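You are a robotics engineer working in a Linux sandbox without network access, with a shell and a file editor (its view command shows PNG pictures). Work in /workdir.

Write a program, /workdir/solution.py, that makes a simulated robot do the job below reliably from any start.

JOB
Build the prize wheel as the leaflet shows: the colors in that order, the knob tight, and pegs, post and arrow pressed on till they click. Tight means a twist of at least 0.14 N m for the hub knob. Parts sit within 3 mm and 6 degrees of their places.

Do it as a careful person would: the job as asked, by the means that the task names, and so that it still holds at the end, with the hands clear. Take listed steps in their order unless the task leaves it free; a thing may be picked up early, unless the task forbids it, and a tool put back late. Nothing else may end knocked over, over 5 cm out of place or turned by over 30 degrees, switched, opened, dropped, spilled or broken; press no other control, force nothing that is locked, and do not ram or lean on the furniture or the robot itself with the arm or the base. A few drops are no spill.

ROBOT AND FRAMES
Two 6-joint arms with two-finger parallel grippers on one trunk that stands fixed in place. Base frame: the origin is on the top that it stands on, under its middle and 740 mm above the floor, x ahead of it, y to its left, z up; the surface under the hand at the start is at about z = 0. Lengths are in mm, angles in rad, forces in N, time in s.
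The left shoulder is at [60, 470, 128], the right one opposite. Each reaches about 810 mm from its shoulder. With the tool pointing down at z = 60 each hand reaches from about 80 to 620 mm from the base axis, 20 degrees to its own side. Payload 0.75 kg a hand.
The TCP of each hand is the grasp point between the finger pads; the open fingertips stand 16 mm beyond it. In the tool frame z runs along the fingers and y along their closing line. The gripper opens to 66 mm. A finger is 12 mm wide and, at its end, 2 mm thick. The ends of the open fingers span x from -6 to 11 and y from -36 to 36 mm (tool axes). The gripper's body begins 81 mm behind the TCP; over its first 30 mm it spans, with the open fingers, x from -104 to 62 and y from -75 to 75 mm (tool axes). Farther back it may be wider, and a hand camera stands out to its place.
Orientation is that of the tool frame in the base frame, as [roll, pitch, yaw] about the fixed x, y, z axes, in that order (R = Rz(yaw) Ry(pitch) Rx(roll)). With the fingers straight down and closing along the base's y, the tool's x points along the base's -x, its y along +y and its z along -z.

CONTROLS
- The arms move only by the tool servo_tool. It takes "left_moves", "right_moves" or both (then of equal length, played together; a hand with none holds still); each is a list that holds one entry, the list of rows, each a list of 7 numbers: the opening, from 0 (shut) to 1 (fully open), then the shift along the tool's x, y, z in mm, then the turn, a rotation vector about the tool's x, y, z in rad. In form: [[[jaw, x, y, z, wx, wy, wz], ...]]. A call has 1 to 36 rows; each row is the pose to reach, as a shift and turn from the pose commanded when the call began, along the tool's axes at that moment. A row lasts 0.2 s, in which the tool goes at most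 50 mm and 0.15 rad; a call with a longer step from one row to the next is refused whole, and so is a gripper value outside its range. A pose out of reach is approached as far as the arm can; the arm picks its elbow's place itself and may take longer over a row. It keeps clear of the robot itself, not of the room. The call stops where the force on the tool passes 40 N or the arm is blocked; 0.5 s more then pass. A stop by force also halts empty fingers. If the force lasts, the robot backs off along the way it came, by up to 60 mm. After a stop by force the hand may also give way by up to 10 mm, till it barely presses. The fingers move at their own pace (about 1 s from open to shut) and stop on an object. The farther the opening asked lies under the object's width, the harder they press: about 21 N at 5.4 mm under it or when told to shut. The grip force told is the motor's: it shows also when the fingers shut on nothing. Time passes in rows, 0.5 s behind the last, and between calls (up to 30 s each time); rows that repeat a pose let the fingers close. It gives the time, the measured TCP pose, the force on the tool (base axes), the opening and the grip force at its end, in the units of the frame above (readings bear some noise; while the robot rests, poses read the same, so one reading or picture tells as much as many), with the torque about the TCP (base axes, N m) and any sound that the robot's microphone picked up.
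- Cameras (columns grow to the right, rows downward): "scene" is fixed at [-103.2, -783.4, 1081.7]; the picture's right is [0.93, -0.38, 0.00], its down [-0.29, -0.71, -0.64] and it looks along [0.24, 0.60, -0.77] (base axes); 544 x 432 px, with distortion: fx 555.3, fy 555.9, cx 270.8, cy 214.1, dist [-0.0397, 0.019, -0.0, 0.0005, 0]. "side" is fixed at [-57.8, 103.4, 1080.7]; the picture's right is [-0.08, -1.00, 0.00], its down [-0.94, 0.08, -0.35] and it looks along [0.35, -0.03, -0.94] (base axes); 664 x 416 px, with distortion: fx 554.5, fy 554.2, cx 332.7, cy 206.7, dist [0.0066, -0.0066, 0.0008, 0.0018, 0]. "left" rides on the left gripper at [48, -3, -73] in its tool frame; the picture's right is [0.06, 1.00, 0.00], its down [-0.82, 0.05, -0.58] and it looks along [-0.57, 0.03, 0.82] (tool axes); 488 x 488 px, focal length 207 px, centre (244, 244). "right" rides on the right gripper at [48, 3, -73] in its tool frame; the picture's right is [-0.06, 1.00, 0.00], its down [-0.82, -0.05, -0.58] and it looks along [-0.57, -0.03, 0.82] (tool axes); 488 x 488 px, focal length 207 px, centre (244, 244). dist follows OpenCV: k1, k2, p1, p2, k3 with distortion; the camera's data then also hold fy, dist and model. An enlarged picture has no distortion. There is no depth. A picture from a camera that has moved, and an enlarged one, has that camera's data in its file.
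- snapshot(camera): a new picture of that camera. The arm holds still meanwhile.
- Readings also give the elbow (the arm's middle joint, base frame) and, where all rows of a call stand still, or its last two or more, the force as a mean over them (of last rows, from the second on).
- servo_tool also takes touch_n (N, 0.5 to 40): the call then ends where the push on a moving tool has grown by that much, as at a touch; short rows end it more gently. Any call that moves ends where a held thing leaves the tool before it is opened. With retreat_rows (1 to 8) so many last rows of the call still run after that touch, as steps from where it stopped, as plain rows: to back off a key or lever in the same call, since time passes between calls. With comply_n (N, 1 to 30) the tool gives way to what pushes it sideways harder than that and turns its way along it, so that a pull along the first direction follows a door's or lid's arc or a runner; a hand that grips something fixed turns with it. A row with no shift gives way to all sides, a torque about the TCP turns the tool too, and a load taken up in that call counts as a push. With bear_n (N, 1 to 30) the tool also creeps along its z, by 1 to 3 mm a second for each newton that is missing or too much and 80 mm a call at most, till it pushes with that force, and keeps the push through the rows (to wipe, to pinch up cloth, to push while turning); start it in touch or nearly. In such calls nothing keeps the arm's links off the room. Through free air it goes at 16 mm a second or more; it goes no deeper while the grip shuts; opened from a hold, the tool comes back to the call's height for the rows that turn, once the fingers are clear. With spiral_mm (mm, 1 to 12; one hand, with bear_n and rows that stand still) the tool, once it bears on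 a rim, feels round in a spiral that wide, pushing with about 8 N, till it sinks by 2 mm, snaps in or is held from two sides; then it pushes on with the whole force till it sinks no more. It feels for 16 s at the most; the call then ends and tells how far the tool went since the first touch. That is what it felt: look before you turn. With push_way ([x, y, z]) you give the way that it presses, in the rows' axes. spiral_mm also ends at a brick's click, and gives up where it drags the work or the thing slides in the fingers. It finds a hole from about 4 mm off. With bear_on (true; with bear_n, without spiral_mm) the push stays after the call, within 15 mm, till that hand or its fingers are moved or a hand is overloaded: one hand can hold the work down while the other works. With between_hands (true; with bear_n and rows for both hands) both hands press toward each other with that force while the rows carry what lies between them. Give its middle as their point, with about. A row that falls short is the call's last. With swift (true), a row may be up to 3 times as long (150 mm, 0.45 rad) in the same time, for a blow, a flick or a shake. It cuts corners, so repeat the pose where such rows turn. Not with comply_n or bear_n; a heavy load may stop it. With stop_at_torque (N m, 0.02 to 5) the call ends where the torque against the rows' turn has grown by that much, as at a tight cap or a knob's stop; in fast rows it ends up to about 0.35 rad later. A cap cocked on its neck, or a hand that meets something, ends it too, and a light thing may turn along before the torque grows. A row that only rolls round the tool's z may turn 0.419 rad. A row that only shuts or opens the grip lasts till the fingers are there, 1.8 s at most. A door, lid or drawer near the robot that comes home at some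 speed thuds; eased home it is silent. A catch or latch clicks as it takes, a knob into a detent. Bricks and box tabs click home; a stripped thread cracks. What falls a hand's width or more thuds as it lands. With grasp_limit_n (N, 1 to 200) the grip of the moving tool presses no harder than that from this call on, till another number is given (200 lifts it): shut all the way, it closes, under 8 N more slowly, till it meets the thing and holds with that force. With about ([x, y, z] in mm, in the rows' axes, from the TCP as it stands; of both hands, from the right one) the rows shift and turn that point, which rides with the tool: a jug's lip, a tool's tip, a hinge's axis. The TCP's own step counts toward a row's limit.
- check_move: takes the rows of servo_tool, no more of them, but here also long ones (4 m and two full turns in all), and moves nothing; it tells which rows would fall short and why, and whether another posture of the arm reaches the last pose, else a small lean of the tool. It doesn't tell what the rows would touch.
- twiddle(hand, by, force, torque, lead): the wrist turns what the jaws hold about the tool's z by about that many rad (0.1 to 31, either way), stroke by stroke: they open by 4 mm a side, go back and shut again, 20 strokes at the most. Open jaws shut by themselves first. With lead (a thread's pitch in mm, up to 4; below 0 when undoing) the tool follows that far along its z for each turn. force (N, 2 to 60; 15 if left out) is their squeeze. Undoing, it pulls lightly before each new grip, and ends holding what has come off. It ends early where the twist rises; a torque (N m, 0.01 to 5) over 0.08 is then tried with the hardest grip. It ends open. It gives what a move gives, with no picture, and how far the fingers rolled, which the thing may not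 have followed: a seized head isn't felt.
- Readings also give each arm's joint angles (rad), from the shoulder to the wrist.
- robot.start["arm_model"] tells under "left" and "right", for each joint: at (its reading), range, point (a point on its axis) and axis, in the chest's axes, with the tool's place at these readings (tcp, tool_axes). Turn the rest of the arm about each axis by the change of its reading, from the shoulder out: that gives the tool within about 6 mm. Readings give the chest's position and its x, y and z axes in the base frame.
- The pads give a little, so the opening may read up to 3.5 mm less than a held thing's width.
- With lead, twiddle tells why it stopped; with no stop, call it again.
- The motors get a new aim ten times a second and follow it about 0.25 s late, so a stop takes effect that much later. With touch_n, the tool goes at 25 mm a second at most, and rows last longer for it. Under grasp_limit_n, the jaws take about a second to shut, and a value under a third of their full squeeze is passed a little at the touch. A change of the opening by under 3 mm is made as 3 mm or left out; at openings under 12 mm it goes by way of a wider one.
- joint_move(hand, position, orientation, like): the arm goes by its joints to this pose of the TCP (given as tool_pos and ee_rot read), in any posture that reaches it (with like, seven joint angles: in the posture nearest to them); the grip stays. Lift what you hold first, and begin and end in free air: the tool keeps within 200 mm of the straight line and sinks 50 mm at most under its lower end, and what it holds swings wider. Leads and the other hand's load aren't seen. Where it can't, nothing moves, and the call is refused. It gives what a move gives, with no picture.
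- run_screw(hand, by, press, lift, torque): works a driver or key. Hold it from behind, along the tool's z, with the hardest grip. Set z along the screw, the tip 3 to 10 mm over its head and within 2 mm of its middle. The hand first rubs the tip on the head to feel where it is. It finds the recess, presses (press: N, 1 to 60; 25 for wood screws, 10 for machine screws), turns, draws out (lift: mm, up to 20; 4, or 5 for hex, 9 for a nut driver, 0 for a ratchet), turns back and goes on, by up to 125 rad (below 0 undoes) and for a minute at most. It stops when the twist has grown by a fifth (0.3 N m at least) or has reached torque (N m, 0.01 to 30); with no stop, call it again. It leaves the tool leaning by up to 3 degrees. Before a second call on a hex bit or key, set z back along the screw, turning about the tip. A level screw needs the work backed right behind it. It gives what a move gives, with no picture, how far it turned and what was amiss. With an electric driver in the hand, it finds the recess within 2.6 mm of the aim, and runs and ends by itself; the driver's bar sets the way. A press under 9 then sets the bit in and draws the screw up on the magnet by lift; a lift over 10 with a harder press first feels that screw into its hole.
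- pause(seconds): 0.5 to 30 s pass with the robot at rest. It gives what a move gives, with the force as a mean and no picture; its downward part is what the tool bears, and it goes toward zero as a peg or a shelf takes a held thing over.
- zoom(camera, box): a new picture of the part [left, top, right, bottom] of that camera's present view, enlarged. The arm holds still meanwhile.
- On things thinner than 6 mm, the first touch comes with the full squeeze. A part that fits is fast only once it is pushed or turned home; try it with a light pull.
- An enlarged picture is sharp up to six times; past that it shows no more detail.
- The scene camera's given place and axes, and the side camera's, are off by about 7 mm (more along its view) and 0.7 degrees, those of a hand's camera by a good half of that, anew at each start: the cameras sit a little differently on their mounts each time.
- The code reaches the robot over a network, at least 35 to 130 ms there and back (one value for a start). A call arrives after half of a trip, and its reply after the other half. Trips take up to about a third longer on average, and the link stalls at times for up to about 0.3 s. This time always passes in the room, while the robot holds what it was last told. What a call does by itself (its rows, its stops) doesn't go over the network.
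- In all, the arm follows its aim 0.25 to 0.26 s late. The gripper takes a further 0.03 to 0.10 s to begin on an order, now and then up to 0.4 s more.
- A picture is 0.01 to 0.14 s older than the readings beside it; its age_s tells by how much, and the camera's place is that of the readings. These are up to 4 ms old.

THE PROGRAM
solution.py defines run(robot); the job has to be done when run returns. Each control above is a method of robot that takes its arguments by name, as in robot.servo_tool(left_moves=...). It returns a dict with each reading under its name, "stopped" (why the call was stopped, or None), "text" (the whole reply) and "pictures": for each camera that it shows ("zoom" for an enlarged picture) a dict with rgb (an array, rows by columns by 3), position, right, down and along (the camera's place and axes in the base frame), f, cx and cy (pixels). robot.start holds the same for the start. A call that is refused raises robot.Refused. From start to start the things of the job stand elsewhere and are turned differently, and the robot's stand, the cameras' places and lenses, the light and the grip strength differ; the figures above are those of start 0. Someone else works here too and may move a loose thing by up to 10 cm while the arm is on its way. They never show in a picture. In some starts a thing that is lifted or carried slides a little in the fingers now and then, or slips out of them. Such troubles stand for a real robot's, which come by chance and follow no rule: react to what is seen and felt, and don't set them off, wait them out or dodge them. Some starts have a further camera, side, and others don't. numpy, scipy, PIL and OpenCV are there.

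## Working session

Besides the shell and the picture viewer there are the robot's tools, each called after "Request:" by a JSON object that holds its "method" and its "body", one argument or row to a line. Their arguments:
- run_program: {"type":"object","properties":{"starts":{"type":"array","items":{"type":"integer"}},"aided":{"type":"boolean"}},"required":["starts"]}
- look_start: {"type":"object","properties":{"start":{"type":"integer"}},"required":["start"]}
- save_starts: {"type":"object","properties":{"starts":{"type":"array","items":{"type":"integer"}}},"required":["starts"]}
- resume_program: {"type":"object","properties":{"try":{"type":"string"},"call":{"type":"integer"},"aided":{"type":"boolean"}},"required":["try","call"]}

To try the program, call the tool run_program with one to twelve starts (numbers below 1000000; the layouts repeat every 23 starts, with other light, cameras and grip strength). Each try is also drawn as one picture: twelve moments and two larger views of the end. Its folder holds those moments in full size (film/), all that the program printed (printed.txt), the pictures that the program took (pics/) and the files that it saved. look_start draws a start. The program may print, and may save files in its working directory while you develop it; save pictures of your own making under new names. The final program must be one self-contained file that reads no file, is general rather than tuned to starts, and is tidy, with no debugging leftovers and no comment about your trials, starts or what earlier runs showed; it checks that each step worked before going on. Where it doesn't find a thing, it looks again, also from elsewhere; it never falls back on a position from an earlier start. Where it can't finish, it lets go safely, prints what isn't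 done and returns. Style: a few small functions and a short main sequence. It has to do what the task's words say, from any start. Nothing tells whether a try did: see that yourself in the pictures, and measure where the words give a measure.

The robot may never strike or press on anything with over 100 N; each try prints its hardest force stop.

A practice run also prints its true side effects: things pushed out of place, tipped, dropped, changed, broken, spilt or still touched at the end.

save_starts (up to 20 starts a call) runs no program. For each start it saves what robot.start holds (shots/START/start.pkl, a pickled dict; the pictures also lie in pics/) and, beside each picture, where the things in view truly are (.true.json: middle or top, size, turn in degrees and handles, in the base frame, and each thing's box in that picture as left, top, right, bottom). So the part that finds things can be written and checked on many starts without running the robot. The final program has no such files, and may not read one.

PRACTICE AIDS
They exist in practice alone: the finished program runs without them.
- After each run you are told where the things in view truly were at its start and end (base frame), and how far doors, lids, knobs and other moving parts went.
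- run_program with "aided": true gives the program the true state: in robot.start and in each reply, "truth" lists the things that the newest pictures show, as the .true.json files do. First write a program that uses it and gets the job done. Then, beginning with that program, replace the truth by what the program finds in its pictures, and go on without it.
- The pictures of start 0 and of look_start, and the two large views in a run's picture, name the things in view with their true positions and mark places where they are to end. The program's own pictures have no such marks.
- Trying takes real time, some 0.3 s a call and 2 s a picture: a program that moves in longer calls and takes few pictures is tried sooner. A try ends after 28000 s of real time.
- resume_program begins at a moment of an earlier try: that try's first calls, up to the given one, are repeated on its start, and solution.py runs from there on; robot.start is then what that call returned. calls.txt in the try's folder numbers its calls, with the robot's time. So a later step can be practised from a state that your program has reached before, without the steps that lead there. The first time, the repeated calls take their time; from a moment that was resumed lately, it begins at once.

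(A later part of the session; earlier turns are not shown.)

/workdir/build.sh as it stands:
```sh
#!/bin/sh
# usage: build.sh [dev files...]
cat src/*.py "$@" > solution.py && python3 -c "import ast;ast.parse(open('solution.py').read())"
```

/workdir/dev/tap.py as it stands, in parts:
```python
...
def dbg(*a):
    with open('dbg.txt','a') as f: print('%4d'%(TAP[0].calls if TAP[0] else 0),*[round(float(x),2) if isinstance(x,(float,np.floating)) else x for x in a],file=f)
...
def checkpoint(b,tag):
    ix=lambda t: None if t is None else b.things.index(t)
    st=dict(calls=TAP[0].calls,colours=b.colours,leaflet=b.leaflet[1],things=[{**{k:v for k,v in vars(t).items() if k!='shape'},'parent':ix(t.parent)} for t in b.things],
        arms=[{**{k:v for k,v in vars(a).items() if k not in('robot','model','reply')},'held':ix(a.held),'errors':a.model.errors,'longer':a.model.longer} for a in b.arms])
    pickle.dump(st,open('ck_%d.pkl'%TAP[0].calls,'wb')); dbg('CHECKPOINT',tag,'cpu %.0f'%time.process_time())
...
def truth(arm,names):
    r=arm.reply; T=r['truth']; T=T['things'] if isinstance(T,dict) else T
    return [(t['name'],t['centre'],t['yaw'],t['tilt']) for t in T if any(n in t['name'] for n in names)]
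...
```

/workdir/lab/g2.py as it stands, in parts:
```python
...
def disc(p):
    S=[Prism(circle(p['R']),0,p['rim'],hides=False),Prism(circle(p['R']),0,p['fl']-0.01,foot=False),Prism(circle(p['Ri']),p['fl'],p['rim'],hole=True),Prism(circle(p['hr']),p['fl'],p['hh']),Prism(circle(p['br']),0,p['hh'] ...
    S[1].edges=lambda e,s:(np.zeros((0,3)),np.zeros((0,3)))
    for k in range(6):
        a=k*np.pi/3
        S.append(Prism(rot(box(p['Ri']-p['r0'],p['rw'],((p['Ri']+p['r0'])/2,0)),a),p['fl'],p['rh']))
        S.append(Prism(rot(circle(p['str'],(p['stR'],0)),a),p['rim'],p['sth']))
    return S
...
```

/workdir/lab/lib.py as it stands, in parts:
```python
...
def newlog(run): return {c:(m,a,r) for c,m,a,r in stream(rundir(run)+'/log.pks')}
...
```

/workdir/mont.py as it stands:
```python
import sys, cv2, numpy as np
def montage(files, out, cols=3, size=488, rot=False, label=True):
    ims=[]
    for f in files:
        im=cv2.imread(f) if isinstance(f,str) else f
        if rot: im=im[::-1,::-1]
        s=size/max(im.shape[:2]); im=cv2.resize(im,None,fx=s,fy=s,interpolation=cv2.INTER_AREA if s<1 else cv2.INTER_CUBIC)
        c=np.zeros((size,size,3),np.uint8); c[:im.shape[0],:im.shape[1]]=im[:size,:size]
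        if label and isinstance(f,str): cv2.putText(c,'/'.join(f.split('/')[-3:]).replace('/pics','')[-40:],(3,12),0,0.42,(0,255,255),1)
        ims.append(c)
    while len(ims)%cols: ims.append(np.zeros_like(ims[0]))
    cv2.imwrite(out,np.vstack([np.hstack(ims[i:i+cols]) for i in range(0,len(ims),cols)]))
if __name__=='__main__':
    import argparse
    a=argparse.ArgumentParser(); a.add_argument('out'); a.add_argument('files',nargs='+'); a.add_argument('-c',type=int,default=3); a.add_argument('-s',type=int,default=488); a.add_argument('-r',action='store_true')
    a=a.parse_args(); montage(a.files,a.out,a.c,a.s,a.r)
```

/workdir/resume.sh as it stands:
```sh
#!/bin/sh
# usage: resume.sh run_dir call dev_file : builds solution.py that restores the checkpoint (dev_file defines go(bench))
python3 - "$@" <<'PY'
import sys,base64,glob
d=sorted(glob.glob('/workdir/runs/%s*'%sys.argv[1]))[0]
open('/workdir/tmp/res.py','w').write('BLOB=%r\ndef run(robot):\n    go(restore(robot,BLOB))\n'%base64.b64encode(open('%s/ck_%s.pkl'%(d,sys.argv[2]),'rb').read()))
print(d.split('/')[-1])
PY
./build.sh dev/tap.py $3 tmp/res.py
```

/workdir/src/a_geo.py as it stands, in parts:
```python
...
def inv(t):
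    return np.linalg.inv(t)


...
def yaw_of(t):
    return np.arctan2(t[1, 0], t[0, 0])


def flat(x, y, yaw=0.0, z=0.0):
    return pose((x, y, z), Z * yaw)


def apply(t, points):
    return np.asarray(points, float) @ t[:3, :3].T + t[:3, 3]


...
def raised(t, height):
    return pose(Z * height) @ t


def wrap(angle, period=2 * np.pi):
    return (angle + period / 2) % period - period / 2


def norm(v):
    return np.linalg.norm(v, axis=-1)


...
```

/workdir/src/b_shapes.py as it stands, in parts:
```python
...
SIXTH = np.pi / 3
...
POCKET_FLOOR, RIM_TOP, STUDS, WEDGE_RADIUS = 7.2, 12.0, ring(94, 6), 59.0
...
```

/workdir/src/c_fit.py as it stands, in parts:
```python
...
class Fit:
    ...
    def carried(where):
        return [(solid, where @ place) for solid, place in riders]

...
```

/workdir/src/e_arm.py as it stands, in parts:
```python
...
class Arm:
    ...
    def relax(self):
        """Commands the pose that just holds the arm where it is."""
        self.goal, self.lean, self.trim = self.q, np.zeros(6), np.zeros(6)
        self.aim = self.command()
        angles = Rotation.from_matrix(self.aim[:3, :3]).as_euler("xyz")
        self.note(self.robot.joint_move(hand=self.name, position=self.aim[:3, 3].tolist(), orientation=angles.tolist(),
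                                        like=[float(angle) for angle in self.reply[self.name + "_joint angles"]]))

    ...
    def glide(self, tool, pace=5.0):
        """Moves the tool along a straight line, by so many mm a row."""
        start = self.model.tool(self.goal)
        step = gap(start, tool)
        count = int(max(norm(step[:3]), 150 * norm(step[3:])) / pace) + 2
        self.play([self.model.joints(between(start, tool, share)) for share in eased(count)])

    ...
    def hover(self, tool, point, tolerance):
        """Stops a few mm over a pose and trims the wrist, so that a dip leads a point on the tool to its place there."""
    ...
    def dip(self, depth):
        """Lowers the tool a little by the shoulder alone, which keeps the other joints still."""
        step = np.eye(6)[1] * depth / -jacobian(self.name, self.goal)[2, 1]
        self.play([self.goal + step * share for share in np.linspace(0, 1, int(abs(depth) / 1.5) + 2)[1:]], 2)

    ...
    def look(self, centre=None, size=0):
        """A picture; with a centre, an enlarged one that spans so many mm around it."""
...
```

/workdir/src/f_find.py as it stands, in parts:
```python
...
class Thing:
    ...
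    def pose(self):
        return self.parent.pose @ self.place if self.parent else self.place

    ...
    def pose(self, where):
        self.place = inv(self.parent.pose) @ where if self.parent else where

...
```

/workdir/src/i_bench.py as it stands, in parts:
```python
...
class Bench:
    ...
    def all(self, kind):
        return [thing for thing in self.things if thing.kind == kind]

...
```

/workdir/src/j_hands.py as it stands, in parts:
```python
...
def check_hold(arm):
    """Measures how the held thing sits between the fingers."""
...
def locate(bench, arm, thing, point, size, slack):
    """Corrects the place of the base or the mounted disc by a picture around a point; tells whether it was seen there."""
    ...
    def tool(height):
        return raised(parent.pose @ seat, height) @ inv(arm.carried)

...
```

View /workdir/tmp/a.png

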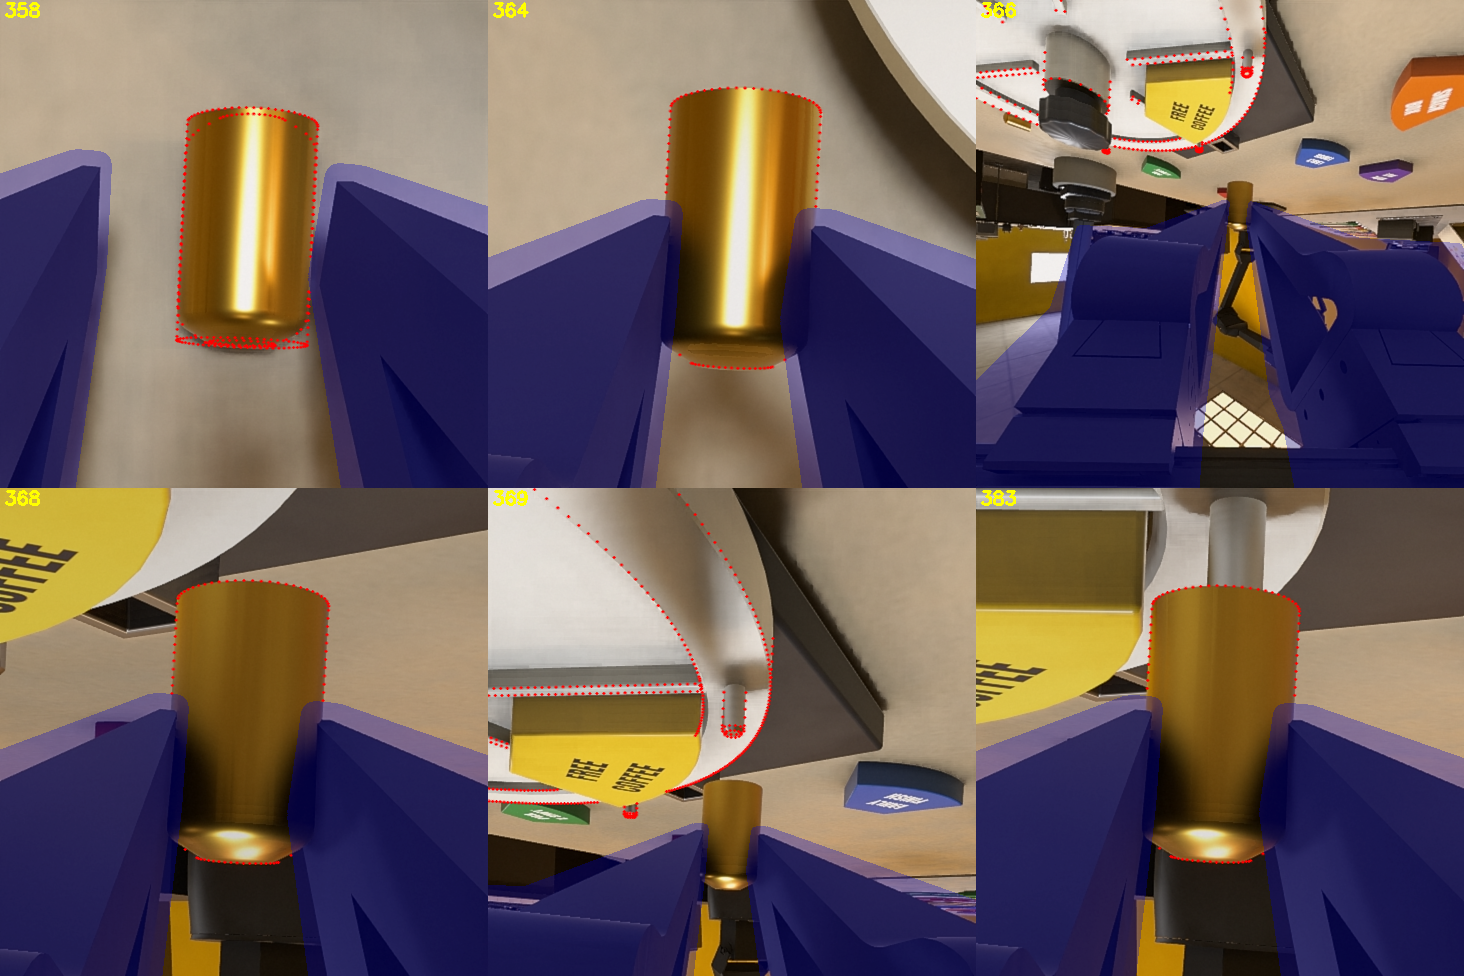

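```bash
cd /workdir && cat lab/lib.py lab/show.py lab/tr2.py && cat runs/026_start0/dbg.txt | cut -c1-260 && ls runs/026_start0 runs/026_start0/film; ls tmp
```

```text
"""offline helpers: loads src as one namespace"""
import sys, glob, pickle, os
sys.path.insert(0,'/workdir')
for _f in sorted(glob.glob('/workdir/src/*.py')):
    exec(compile(open(_f).read(),_f,'exec'),globals())
from mont import montage
np.set_printoptions(precision=3, suppress=True, linewidth=200)
def draw(view, items, scale=2, crop=None, col=(0,0,255)):
    im=cv2.resize(np.ascontiguousarray(view.rgb[...,::-1]),None,fx=scale,fy=scale,interpolation=cv2.INTER_CUBIC)
    P=[]
    for shape,where,*o in items:
        p,_=visible_edges(view,shape,where,*o)
        if not len(p): continue
        px=view.pixel(apply(where,p))*scale; P.append(px)
        for u in px: cv2.circle(im,tuple(np.int32((u-0.5)*16)),14,col,-1,cv2.LINE_AA,4)
    if crop and P:
        P=np.concatenate(P); c=(P.min(0)+P.max(0))/2; h=(P.max(0)-P.min(0)).max()/2+crop
        im=cv2.getRectSubPix(im,(int(2*h),int(2*h)),tuple(c))
    return im
def runlog(run):
    return pickle.load(open(glob.glob('/workdir/runs/%s*/log.pkl'%run)[0],'rb'))
def views_of(log):
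    out=[]; last=log[0][2]
    for k,(m,a,r) in enumerate(log):
        if m in('snapshot','zoom'):
            n=a['camera']; v=View(r['pictures']['zoom' if m=='zoom' else n],n,last[n+'_gripper_width']); v.call=k; v.zoom=m=='zoom'; v.truth=r.get('truth')
            out.append(v)
        elif 'left_tool_pos' in r: last=r
    return out
def bgr(v): return np.ascontiguousarray(v.rgb[...,::-1])
def dbg(*a): print('   ',*a)
def stream(path):
    with open(path,'rb') as f:
        while True:
            try: yield pickle.load(f)
            except EOFError: return
def rundir(run): return sorted(glob.glob('/workdir/runs/%s*'%run))[0]
def newlog(run): return {c:(m,a,r) for c,m,a,r in stream(rundir(run)+'/log.pks')}
def pic(r): return r['pictures'].get('zoom') or list(r['pictures'].values())[0]
def fitviews(run,calls=None,kind=None):
    log=newlog(run)
    for d in stream(rundir(run)+'/fits.pks'):
        if (calls is None or d['call'] in calls) and kind in (None,d['kind']) and log[d['call']][0] in('zoom','snapshot'):
            m,a,r=log[d['call']]; v=View(pic(r),a['camera'],d['width']); v.camera=d['camera']; v.free=np.unpackbits(d['free'])[:v.free.size].reshape(v.free.shape)
            d['others']=[(SHAPES[k],w) for k,w in d['others'] if k]; yield v,d
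def ck(run,call=None):
    fs=sorted(glob.glob(rundir(run)+'/ck_*.pkl'),key=lambda f:int(f.split('_')[-1][:-4]))
    return pickle.load(open(fs[0] if call is None else rundir(run)+'/ck_%d.pkl'%call,'rb'))
def models_of(run):
    M={}
    for a in ck(run)['arms']: M[a['name']]=Model(a['name']); M[a['name']].errors=a['errors']; M[a['name']].longer=a.get('longer',1.5)
    return M
def qread(n,r): return backward(n,pose(r[n+'_tool_pos'],Rotation.from_euler('xyz',r[n+'_ee_rot']).as_rotvec()))
def offline(run,call):
    st=ck(run,call); b=Bench.__new__(Bench); b.colours,b.leaflet,b.views=st['colours'],(leaflet_steps(424),st['leaflet']),[]
    b.things=[Thing(t['kind'],t['place']) for t in st['things']]; b.arms=[]
    for t,d in zip(b.things,st['things']): vars(t).update(d); t.parent=None if d['parent'] is None else b.things[d['parent']]
    for d in st['arms']:
        a=Arm.__new__(Arm); vars(a).update(d); a.model=Model(a.name); a.model.errors=d['errors']; a.model.longer=d.get('longer',1.5); a.held=None if d['held'] is None else b.things[d['held']]; b.arms.append(a)
    return b
"""show.py run call call ... : pictures with the fitted edges"""
from lib import *
run=sys.argv[1]; calls=[int(c) for c in sys.argv[2:] if c.isdigit()]; log=newlog(run); F={}
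if os.path.exists(rundir(run)+'/fits.pks'):
    for v,d in fitviews(run,calls): F.setdefault(d['call'],[]).append((v,d))
ims=[]
for c in calls:
    if c in F and '-n' not in sys.argv:
        v=F[c][0][0]; im=draw(v,[(SHAPES[d['kind']],d['pose'],d['others']) for _,d in F[c]],1.0 if len(calls)>4 else 1.5); m=cv2.resize(v.free,im.shape[1::-1])==0; im[m]=im[m]*0.7+np.array([60,0,0])
    else: im=np.ascontiguousarray(pic(log[c][2])['rgb'][...,::-1])
    cv2.putText(im,str(c),(4,16),0,0.6,(0,255,255),2); ims.append(im)
n=len(ims); montage(ims,'/workdir/tmp/a.png',min(n,3) if n!=4 else 2,488 if n>4 or n==3 else 600)
from lib import *
run,n,a,b=sys.argv[1],sys.argv[2],int(sys.argv[3]),int(sys.argv[4]); log=newlog(run); M=models_of(os.environ.get('CAL',run)); q0=None; what=sys.argv[5:]
for c in range(a,b+1):
    m,arg,r=log[c]
    if n+'_force' in r:
        q=qread(n,r); q0=q if q0 is None else q0; T=r.get('truth',[]); T=T['things'] if isinstance(T,dict) else T
        print(c,m[:5],apply(M[n].tool(q),TIPS*(1 if os.environ.get('TIPS') else Z)).round(1),((q-q0)*1000).round(0),r[n+'_force'],r[n+'_moment'][2],r[n+'_gripper_width'],r[n+'_grip_force'],*[(t['centre'],t['yaw'],t['tilt']) for t in T if any(w in t['name'] for w in what)])
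 344 plan peg left 0 1.4 0.9
 347 examine peg 88 0.99 [ 0.03  0.03 -0.11  0.   -0.    0.03]
 350 examine peg 0 0.0 [ 0.    0.    0.05 -0.    0.   -0.  ]
 352 found again peg [372.93 215.29   0.  ] [289.88 224.41   6.49] 0.96
 352 plan peg left 6 1.3 2.3
 355 examine peg 89 0.98 [-0.37  0.7  -0.35 -0.   -0.    0.03]
 358 examine peg 104 1.0 [ 0.63  0.17  0.12 -0.   -0.   -0.  ]
 360 hover 1 2.56 [0.18 0.35 0.08]
 361 sink [0.06 0.2  0.99]
 362 grip 11.7 20.9
 364 hold peg 72 1.0 [ 0.4   0.44 -0.05 -0.   -0.01  0.  ] 11.7
 364 CHECKPOINT held cpu 2
 366 locate disc 238 0.92 [ 0.06  1.27  1.65 -0.   -0.    0.01] [0.04 1.29 1.65]
 368 hold peg 73 1.0 [ 0.35  0.02 -0.81 -0.   -0.    0.01] 11.7
 369 locate disc 283 0.87 [ 0.13  0.48  1.79 -0.    0.   -0.  ] [0.08 0.46 1.87]
 377 hover 7 3.73 [ 0.1   0.08 -0.16]
 378 dip 1.11 [0.25 0.48]
 379 dip 2.86 [0.85 0.29]
 380 down 7.44 [-5.6, 4.3, 6.2]
 381 down 7.09 [-1.8, 3.0, 7.9]
 382 down 7.01 [-9.7, 7.0, 8.3]
 383 hold peg 71 1.0 [-0.27  0.03  0.16 -0.   -0.01  0.  ] 11.7
 383 CHECKPOINT in cpu 3
 386 [('wheel base', [324.0, 51.0, 37.0], -95.0, 0), ('prize wheel disc', [327.0, 88.0, 45.0], -155.0, 0), ('wheel peg', [195.0, 186.0, 7.0], 112.0, 90), ('wheel peg', [123.0, 103.0, 7.0], 83.0, 90), ('wheel peg', [486.0, -13.0, 7.0], 56.0, 90), ('wheel peg', 
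 386 CHECKPOINT peg cpu 3
runs/026_start0:
calls.txt
ck_364.pkl
ck_383.pkl
ck_386.pkl
dbg.txt
film
film.png
fits.pks
log.pks
pics
printed.txt
solution.py

runs/026_start0/film:
00_644s.png
01_644s.png
02_682s.png
03_682s.png
04_682s.png
05_682s.png
06_719s.png
07_719s.png
08_719s.png
09_719s.png
10_724s.png
11_724s.png
a.png
b.png
c.png
cal_009_start1.pkl
cal_010_start3.pkl
cal_010_start5.pkl
cal_010_start7.pkl
g.pkl
opt.py
res.py
```

```bash
cd /workdir && cat > dev/e20.py <<'EOF'
def far(arm,cam,point,size):
    p=arm.robot.start0[cam] if hasattr(arm.robot,'start0') else None
def go(bench):
    arm=bench.arms[0]; base=bench.all('base')[0]; disc=bench.all('disc')[0]; t=arm.held
    k=np.argmin(abs(wrap(yaw_of(disc.place)+np.arange(6)*SIXTH-SIXTH)))
    seat0=inv(disc.pose)@arm.tool@arm.carried; seat=flat(*STUDS[k],yaw_of(seat0),12)
    arm.relax(); tool=lambda h: raised(disc.pose@seat,h)@inv(arm.carried)
    arm.dip(-8); arm.glide(tool(22),3)
    view=arm.tool[:3,2]*(1,1,0); view/=norm(view); dbg('view',view)
    for off in (0,1.3,-1.3,2.6,-2.6):
        check_hold(arm); locate(bench,arm,disc,apply(disc.pose@seat,Z*10),110,1)
        arm.hover(pose(view*off)@tool(10.3),arm.carried[:3,3],0.45)
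        for d in (4,4,4,4):
            arm.dip(d); rel=apply(inv(disc.pose@seat),(arm.tool@arm.carried)[:3,3]); w=(disc.pose@seat)[:3,:3]@rel
            dbg('off',off,'h',rel[2],'along',w@view,'across',w@np.cross(Z,view),arm.reply[arm.name+'_force'],[x for x in truth(arm,['disc','peg']) if x[1][2]>30])
        arm.look(apply(disc.pose@seat,Z*10),40)
        if rel[2]<4: break
        arm.dip(-14); arm.glide(tool(22),3)
    checkpoint(bench,'in')
EOF
./resume.sh 026 383 dev/e20.py
```

```text
026_start0
```

Request:
{"method": "resume_program", "body": {
  "try": "026_start0",
  "call": 383,
  "aided": true
}}

```text
start 0: the program ran to its end; ended at 766 s after 40 calls; force stops 0; side effects: pw peg3 is still touched; picture: runs/027_start0/film.png
truly, at the start (base frame, mm): wheel base middle [324.0, 51.0, 37.0], turned -95.0 degrees; thrust bearing middle [53.0, 115.0, 6.0], turned -16.0 degrees; prize wheel disc middle [381.0, 354.0, 15.0], turned -94.0 degrees; red wedge middle [137.0, -272.0, 7.0], turned 130.0 degrees; blue wedge middle [369.0, -173.0, 7.0], turned 117.0 degrees; yellow wedge middle [282.0, -290.0, 7.0], turned 101.0 degrees; purple wedge middle [434.0, -289.0, 7.0], turned -62.0 degrees; orange wedge middle [476.0, -113.0, 7.0], turned -95.0 degrees; green wedge middle [130.0, -76.0, 7.0], turned 77.0 degrees; wheel peg middle [195.0, 186.0, 7.0], turned 112.0 degrees; wheel peg middle [123.0, 103.0, 7.0], turned 83.0 degrees; wheel peg middle [486.0, -13.0, 7.0], turned 56.0 degrees; wheel peg middle [366.0, 213.0, 7.0], turned 80.0 degrees; wheel peg middle [520.0, 87.0, 7.0], turned -51.0 degrees; wheel peg middle [491.0, 35.0, 7.0], turned 142.0 degrees; hub knob middle [117.0, 287.0, 11.0], turned -166.0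 degrees
truly, at the end (base frame, mm): wheel base middle [324.0, 51.0, 37.0], turned -95.0 degrees; prize wheel disc middle [328.0, 88.0, 45.0], turned -155.0 degrees; red wedge middle [137.0, -272.0, 7.0], turned 130.0 degrees; blue wedge middle [369.0, -173.0, 7.0], turned 117.0 degrees; yellow wedge middle [352.0, 34.0, 43.0], turned 25.0 degrees; purple wedge middle [434.0, -289.0, 7.0], turned -62.0 degrees; orange wedge middle [476.0, -113.0, 7.0], turned -95.0 degrees; green wedge middle [130.0, -76.0, 7.0], turned 77.0 degrees; wheel peg middle [195.0, 186.0, 7.0], turned 112.0 degrees; wheel peg middle [123.0, 103.0, 7.0], turned 83.0 degrees; wheel peg middle [486.0, -13.0, 7.0], turned 56.0 degrees; wheel peg middle [405.0, 34.0, 56.0], turned -16.0 degrees; wheel peg middle [520.0, 87.0, 7.0], turned -51.0 degrees; wheel peg middle [491.0, 35.0, 7.0], turned 142.0 degrees; hub knob middle [328.0, 88.0, 72.0], turned -141.0 degrees; pointer post middle [176.0, 380.0, 31.0], turned -66.0 degrees
```

```bash
cd /workdir && cat runs/027*/dbg.txt | cut -c1-260
```

```text
 386 view [-0.68 -0.73 -0.  ]
 387 hold peg 70 1.0 [-0.02 -0.02  0.02  0.   -0.   -0.  ] 11.7
 388 locate disc 289 0.92 [-0.75 -0.85  1.5   0.    0.   -0.04] [-2.59 -3.63  1.36]
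 407 hover 18 5.36 [ 0.33 -0.07 -0.24]
 408 off 0 h 9.85 along -0.64 across -0.13 [-16.9, 10.6, 0.7] [('prize wheel disc', [327.0, 88.0, 45.0], -155.0, 0), ('wheel peg', [405.0, 35.0, 62.0], -18.0, 2)]
 409 off 0 h 7.63 along -0.58 across 0.02 [-0.1, 1.5, 4.5] [('prize wheel disc', [328.0, 88.0, 45.0], -155.0, 2), ('wheel peg', [405.0, 35.0, 60.0], -18.0, 2)]
 410 off 0 h 6.33 along -0.55 across 0.24 [-3.2, 3.0, 5.2] [('prize wheel disc', [328.0, 88.0, 45.0], -155.0, 2), ('wheel peg', [405.0, 35.0, 59.0], -18.0, 2)]
 411 off 0 h 4.79 along 0.08 across 0.24 [-3.8, 3.8, 6.6] [('prize wheel disc', [328.0, 88.0, 45.0], -155.0, 2), ('wheel peg', [405.0, 34.0, 57.0], -18.0, 3)]
 415 hold peg 69 1.0 [-0.46  0.24  0.39 -0.01 -0.04  0.02] 11.7
 416 locate disc 268 0.84 [ 0.42  0.49  1.8  -0.   -0.    0.01] [0.9  1.27 1.99]
 418 hover 1 2.75 [ 0.02 -0.2   0.14]
 419 off 1.3 h 9.89 along 1.2 across 0.03 [-2.6, 2.0, 3.0] [('prize wheel disc', [327.0, 88.0, 45.0], -155.0, 0), ('wheel peg', [404.0, 35.0, 63.0], -17.0, 0)]
 420 off 1.3 h 6.75 along 1.38 across 0.92 [-19.6, 11.3, 2.6] [('prize wheel disc', [327.0, 88.0, 45.0], -155.0, 2), ('wheel peg', [405.0, 34.0, 60.0], -16.0, 1)]
 421 off 1.3 h 5.32 along 1.18 across 0.86 [-6.8, 4.4, 4.6] [('prize wheel disc', [327.0, 88.0, 45.0], -155.0, 2), ('wheel peg', [405.0, 35.0, 59.0], -16.0, 1)]
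 422 off 1.3 h 2.46 along 1.75 across 0.64 [10.5, -6.8, 7.5] [('prize wheel disc', [328.0, 88.0, 45.0], -155.0, 2), ('wheel peg', [405.0, 34.0, 56.0], -16.0, 1)]
 423 CHECKPOINT in cpu 2
```

```bash
cd /workdir && cat > dev/e21.py <<'EOF'
def go(bench):
    arm=bench.arms[0]; base=bench.all('base')[0]; disc=bench.all('disc')[0]; t=arm.held
    k=np.argmin(abs(wrap(yaw_of(disc.place)+np.arange(6)*SIXTH-SIXTH)))
    seat0=inv(disc.pose)@arm.tool@arm.carried; seat=flat(*STUDS[k],yaw_of(seat0),12)
    view=arm.tool[:3,2]*(1,1,0); view/=norm(view)
    for d in (4,)*8:
        arm.dip(d); rel=apply(inv(disc.pose@seat),(arm.tool@arm.carried)[:3,3]); w=(disc.pose@seat)[:3,:3]@rel
        dbg('h',rel[2],'along',w@view,'across',w@np.cross(Z,view),arm.reply[arm.name+'_force'],[x[1:] for x in truth(arm,['disc','peg','base']) if x[1][2]>30])
        arm.look(apply(disc.pose@seat,Z*10),40)
    checkpoint(bench,'in')
EOF
./resume.sh 027 423 dev/e21.py
```

```text
027_start0
```

Request:
{"method": "resume_program", "body": {
  "try": "027_start0",
  "call": 423,
  "aided": true
}}

```text
start 0: the program ran to its end; ended at 781 s after 16 calls; force stops 0; side effects: pw peg3 is still touched; picture: runs/028_start0/film.png
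truly, at the start (base frame, mm): wheel base middle [324.0, 51.0, 37.0], turned -95.0 degrees; thrust bearing middle [53.0, 115.0, 6.0], turned -16.0 degrees; prize wheel disc middle [381.0, 354.0, 15.0], turned -94.0 degrees; red wedge middle [137.0, -272.0, 7.0], turned 130.0 degrees; blue wedge middle [369.0, -173.0, 7.0], turned 117.0 degrees; yellow wedge middle [282.0, -290.0, 7.0], turned 101.0 degrees; purple wedge middle [434.0, -289.0, 7.0], turned -62.0 degrees; orange wedge middle [476.0, -113.0, 7.0], turned -95.0 degrees; green wedge middle [130.0, -76.0, 7.0], turned 77.0 degrees; wheel peg middle [195.0, 186.0, 7.0], turned 112.0 degrees; wheel peg middle [123.0, 103.0, 7.0], turned 83.0 degrees; wheel peg middle [486.0, -13.0, 7.0], turned 56.0 degrees; wheel peg middle [366.0, 213.0, 7.0], turned 80.0 degrees; wheel peg middle [520.0, 87.0, 7.0], turned -51.0 degrees; wheel peg middle [491.0, 35.0, 7.0], turned 142.0 degrees; hub knob middle [117.0, 287.0, 11.0], turned -166.0 degrees
truly, at the end (base frame, mm): wheel base middle [324.0, 51.0, 37.0], turned -95.0 degrees; prize wheel disc middle [328.0, 88.0, 45.0], turned -157.0 degrees; red wedge middle [137.0, -272.0, 7.0], turned 130.0 degrees; blue wedge middle [369.0, -173.0, 7.0], turned 117.0 degrees; yellow wedge middle [351.0, 34.0, 42.0], turned 24.0 degrees; purple wedge middle [434.0, -289.0, 7.0], turned -62.0 degrees; orange wedge middle [476.0, -113.0, 7.0], turned -95.0 degrees; green wedge middle [130.0, -76.0, 7.0], turned 77.0 degrees; wheel peg middle [195.0, 186.0, 7.0], turned 112.0 degrees; wheel peg middle [123.0, 103.0, 7.0], turned 83.0 degrees; wheel peg middle [486.0, -13.0, 7.0], turned 56.0 degrees; wheel peg middle [403.0, 32.0, 50.0], turned -17.0 degrees; wheel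 peg middle [520.0, 87.0, 7.0], turned -51.0 degrees; wheel peg middle [491.0, 35.0, 7.0], turned 142.0 degrees; hub knob middle [328.0, 88.0, 72.0], turned -141.0 degrees; pointer post middle [176.0, 380.0, 31.0], turned -66.0 degrees
```

```bash
cd /workdir && cat runs/028*/dbg.txt | cut -c1-260; cd lab; python3 show.py 028 425 427 429 431 433 435 -n
```

```text
 424 h 2.07 along 1.85 across 0.76 [-7.0, 4.2, 7.5] [([324.0, 51.0, 37.0], -95.0, 0), ([328.0, 88.0, 45.0], -155.0, 2), ([405.0, 34.0, 55.0], -16.0, 2)]
 426 h 1.28 along 2.11 across 0.79 [-1.5, 1.9, 10.3] [([324.0, 51.0, 37.0], -95.0, 0), ([328.0, 88.0, 45.0], -155.0, 2), ([404.0, 34.0, 54.0], -16.0, 2)]
 428 h 0.76 along 3.15 across 0.79 [0.9, -0.1, 11.4] [([324.0, 51.0, 37.0], -95.0, 0), ([328.0, 88.0, 45.0], -156.0, 2), ([404.0, 33.0, 54.0], -16.0, 2)]
 430 TEXT servo_tool heard: snap
 430 h -3.24 along 3.3 across 0.79 [-3.2, 1.8, 11.9] [([324.0, 51.0, 37.0], -95.0, 0), ([328.0, 88.0, 45.0], -156.0, 2), ([404.0, 33.0, 50.0], -16.0, 3)]
 432 h -3.51 along 3.67 across 0.9 [-10.9, 7.9, 13.3] [([324.0, 51.0, 37.0], -95.0, 0), ([328.0, 88.0, 45.0], -156.0, 2), ([404.0, 33.0, 50.0], -16.0, 2)]
 434 h -4.35 along 4.21 across 1.18 [-8.6, 6.6, 16.1] [([324.0, 51.0, 37.0], -95.0, 0), ([328.0, 88.0, 45.0], -156.0, 2), ([404.0, 32.0, 50.0], -16.0, 2)]
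 436 h -5.03 along 4.42 across 0.99 [-11.6, 8.1, 15.6] [([324.0, 51.0, 37.0], -95.0, 0), ([328.0, 88.0, 45.0], -156.0, 2), ([403.0, 32.0, 50.0], -17.0, 2)]
 438 h -5.4 along 5.02 across 0.84 [-6.9, 4.2, 18.3] [([324.0, 51.0, 37.0], -95.0, 0), ([328.0, 88.0, 45.0], -157.0, 2), ([403.0, 32.0, 50.0], -17.0, 2)]
 439 CHECKPOINT in cpu 1
```

View /workdir/tmp/a.png

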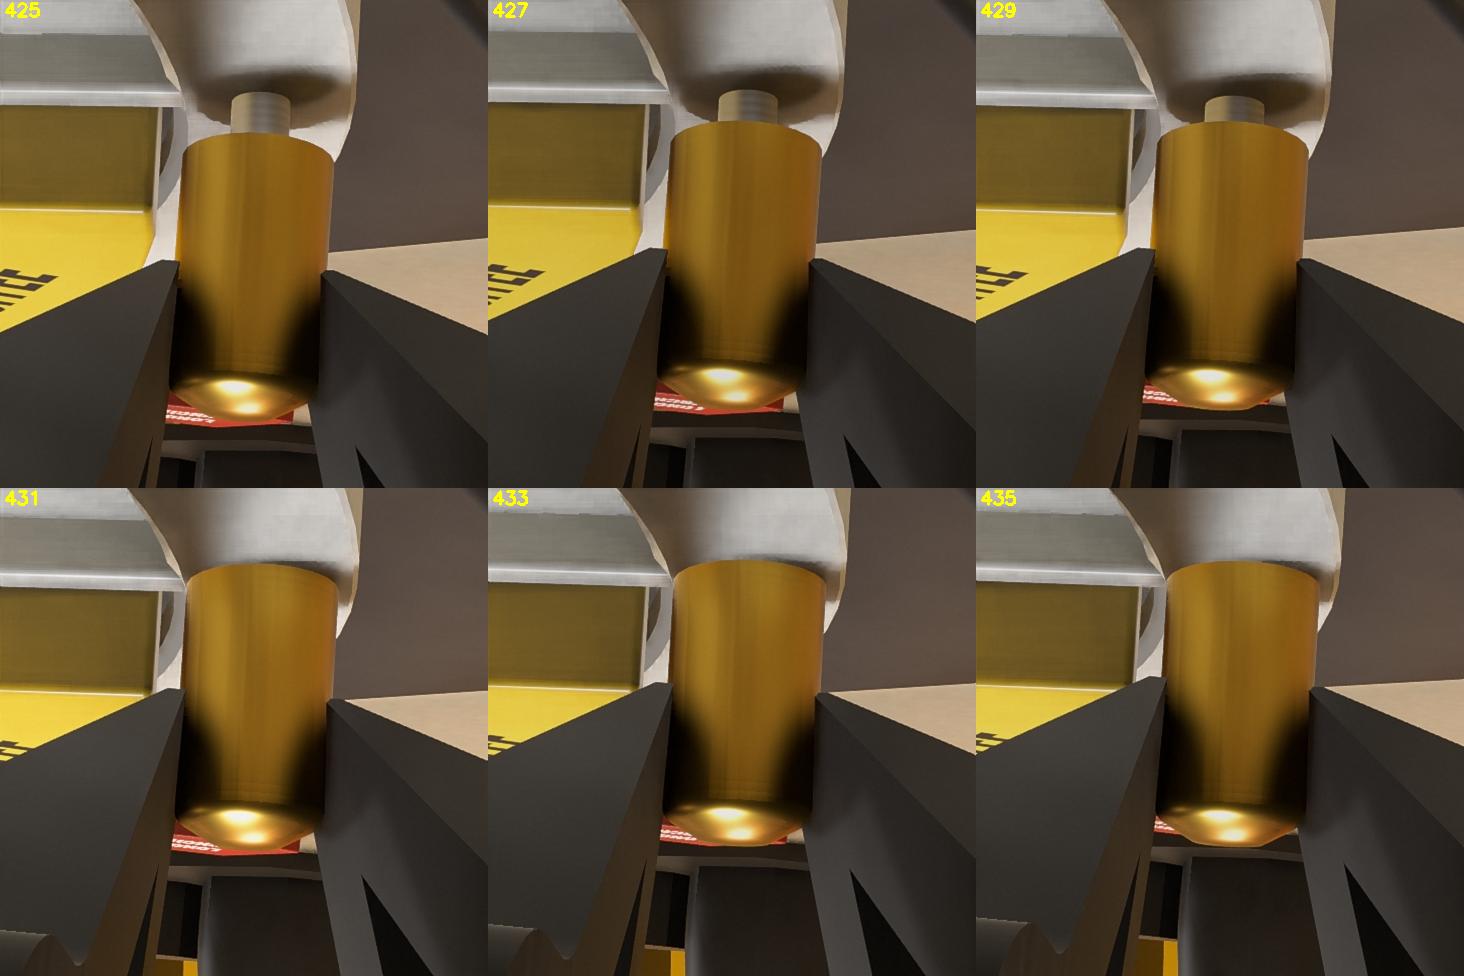

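```bash
cd /workdir
cd lab; python3 -c "
from lib import *
l=newlog('028'); r=l[430][2]; print(list(r.keys())); print(r.get('heard'))
"; cat p1.py c2.py; cat ../runs/014_start5/dbg.txt | cut -c1-400
```

```text
['stopped', 'text', 'clock', 'left_tool_pos', 'left_ee_rot', 'left_force', 'left_mean force', 'left_moment', 'left_gripper_width', 'left_grip_force', 'left_joint angles', 'left_elbow', 'right_tool_pos', 'right_ee_rot', 'right_force', 'right_mean force', 'right_moment', 'right_gripper_width', 'right_grip_force', 'right_joint angles', 'right_elbow', "left joints allow a turn about the tool's z of", 'chest position', 'chest axes', 'heard', 'truth', 'pictures']
snap
from lib import *
import json,time
class FA:
    def __init__(s,n): s.name=n; s.model=Model(n); s.width=66; s.load=np.zeros((0,3))
arms=[FA(n) for n in SIDE]
ANG=dict(yellow=30,purple=90,orange=150,green=-150,red=-90,blue=-30)
def scene(s):
    T={}
    for f in glob.glob(f'/workdir/shots/{s}/pics/*.true.json'):
        j=json.load(open(f))
        for t in [v for v in j.values() if isinstance(v,list)][0]: T[t['name'],tuple(t['centre'])]=t
    out=[]
    for (k,c),t in T.items():
        a=np.radians(t['yaw']); kind=[x for x in SHAPES if x in k.split()][0]
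        w=flat(*c[:2],a-np.pi/2*(kind=='wedge'))
        if kind=='peg': w=w@LYING
        if kind=='arrow': w=w@pose((-22.6,0,0))
        th=Thing(kind,w); th.colour=k.split()[0] if kind=='wedge' else None; out.append(th)
    return out
if __name__=='__main__':
  for s in map(int,sys.argv[1:]):
    th=scene(s); get=lambda k:[t for t in th if t.kind==k]; base=get('base')[0]; disc=get('disc')[0]
    for k,w in (('post',flat(170,400,0.3)),('arrow',flat(250,470,1))):
        if not get(k): th.append(Thing(k,w))
    leaf=(leaflet_steps(424),flat(540,0)@LEANING); print('start',s); free=list(range(6))
    for k in ('bearing','disc','knob','wedge','peg','post','arrow'):
        for t in get(k):
            t0=time.time(); par=disc if k in('wedge','peg') else base
            seats={'bearing':[flat(*AXLE,a,18) for a in TURNS],'disc':[flat(*AXLE,a,30) for a in TURNS[::4]],'knob':[flat(*AXLE,a,61) for a in TURNS],
              'wedge':[flat(0,0,np.radians(ANG.get(t.colour,0)))@pose((85.3,0,7.5),Y*0.1)@pose(-X*25.5)],'peg':[flat(*STUDS[j],a,12) for j in free for a in TURNS],
              'post':[flat(*SOCKET,a,18) for a in (0,np.pi)],'arrow':[flat(*SOCKET,np.pi,72.5)]}[k]
            room=Room(FIXTURES+[leaf]+[o.solid for o in th if o is not t])
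            for tr in range(3):
                try: arm,grip,w,fin=plan(room,arms,t,[par.pose@x for x in seats])
                except Trouble as e: print('   !!',e,t.pose[:2,3]); w=par.pose@seats[0]; break
                t.pose=w
                if fin: break
            t.pose=w
            if k=='disc': t.pose=base.pose@seats[0]
            if k=='wedge': t.pose=w@pose(turn=-Y*.1)@pose(-Z*2.5)
            if k=='peg': free.remove(int(np.argmin(norm(ring(94,6)-(inv(disc.pose)@w)[:2,3]))))
            if time.time()-t0>4: print('      t',round(time.time()-t0))
from lib import *
import time
class FB(Bench):
    def __init__(s,run):
        s.log=log=newlog(run); s.arms=[]; s.pics=[]
        for n in SIDE:
            a=Arm.__new__(Arm); a.name,a.model,a.held=n,Model(n),None; s.arms.append(a)
        s.things,s.views,s.colours=[],[],None; s.leaflet=leaflet_steps(700), flat(500, 0) @ LEANING
        end=ck(run)['calls']; s.pics=[(c,a['camera'],pic(r)) for c,(m,a,r) in log.items() if m=='snapshot' and c<=end]
    def view(s,arm,*a):
        if s.pics and s.pics[0][1]==arm.name:
            c,n,p=s.pics.pop(0); v=View(p,n,66); v.place(arm.model); v.call=c; return v
def report(b):
    for a in b.arms: print((a.model.errors/Model.SPREAD).round(1))
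if __name__=='__main__':
  for run in sys.argv[1:]:
    b=FB(run); t=time.time(); b.views=survey(b,SURVEY); print(calibrate(b),time.time()-t); report(b)
    if run=='014_start5': print(apply(b.arms[1].model.tool(qread('right',b.log[78][2])),TIPS))
  57 refine l0:3 l0:16 l0:21 r0:2 r0:2 r0:9 l0:19 l0:39 l0:10 l0:2 r0:1 r0:3 r0:1 r0:2 r0:2 r0:4
  57 refine l1:4 l1:10 l1:4 l1:2 l0:9 l1:3 l6:3 l1:2 l1:1 r0:2 r4:2 r5:1 r7:1 r0:2 r2:0 r4:1 r6:1 r0:3 r1:6 r0:3 r0:2 r2:1 r3:0 r4:1 r5:1 r6:2 r7:1 l0:2 l4:1 l0:17 l1:3 l0:5 l1:13 l0:9 l0:7 l2:2 l6:2 r0:3 r1:5 r4:2 r0:2 r6:2 r0:3 r2:1 r4:1 r0:4 r1:11 r0:2 r2:1 r4:1 r6:2 r0:4 r2:1 r4:1 r5:1 r6:2 r7:1
  57 refine l1:1 l1:7 l1:1 l1:2 l0:2 l1:3 l6:1 l1:1 l1:1 r0:1 r2:1 r4:1 r5:1 r7:1 r0:2 r2:1 r4:1 r5:1 r6:0 r0:3 r1:5 r0:2 r6:1 r0:2 r2:1 r3:0 r4:1 r5:0 r6:1 r7:1 l0:3 l3:1 l4:1 l6:1 l0:6 l1:2 l0:4 l1:7 l0:4 l0:5 l2:2 l6:1 r0:3 r1:3 r4:2 r0:2 r6:1 r0:2 r2:1 r4:1 r0:3 r1:3 r0:2 r2:1 r4:1 r6:1 r0:3 r2:0 r4:1 r5:1 r6:2 r7:1
  57 base(317,-62)0.00 disc(379,235)0.77 blue wedge(88,-263)0.99 orange wedge(263,-260)0.95 red wedge(258,-433)0.90 purple wedge(357,-375)0.89 yellow wedge(168,-200)0.86 green wedge(352,-250)0.77 arrow(188,244)0.91 knob(78,340)0.79 bearing(172,-65)0.82 peg(157,-20)0.91 peg(174,-112)0.87 peg(198,170)0.86 peg(491,-116)0.84 peg(153,52)0.79 peg(490,-324)0.76 post(151,166)0.92 []
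  57 CHECKPOINT known cpu 95
  57 plan bearing right 25 0.0 0.0
  60 examine bearing 150 0.6 [ 0.97  0.53 -1.44  0.   -0.   -0.02]
  63 examine bearing 155 0.55 [-0.22  0.08 -0.44 -0.    0.   -0.06]
  65 found again bearing [173.46 -64.93   0.  ] [173.5  -64.5    5.99] 0.84
  65 plan bearing right 25 0.0 0.0
  67 examine bearing 139 0.55 [-0.36 -0.1  -1.09  0.    0.   -0.32]
  67 plan bearing right 30 0.0 0.0
  69 examine bearing 161 0.64 [ 0.16 -0.24 -0.69  0.   -0.    0.17]
  72 examine bearing 162 0.57 [-0.28 -0.02  0.34 -0.    0.   -0.02]
  81 TEXT servo_tool stops so far: 1, the hardest at 44 N / stopped in row 2 (right hand): the force on the tool passed its limit at 44 N (the readings are from after the stop); the commanded pose is now the measured one
  82 TEXT joint_move stops so far: 1, the hardest at 44 N
```

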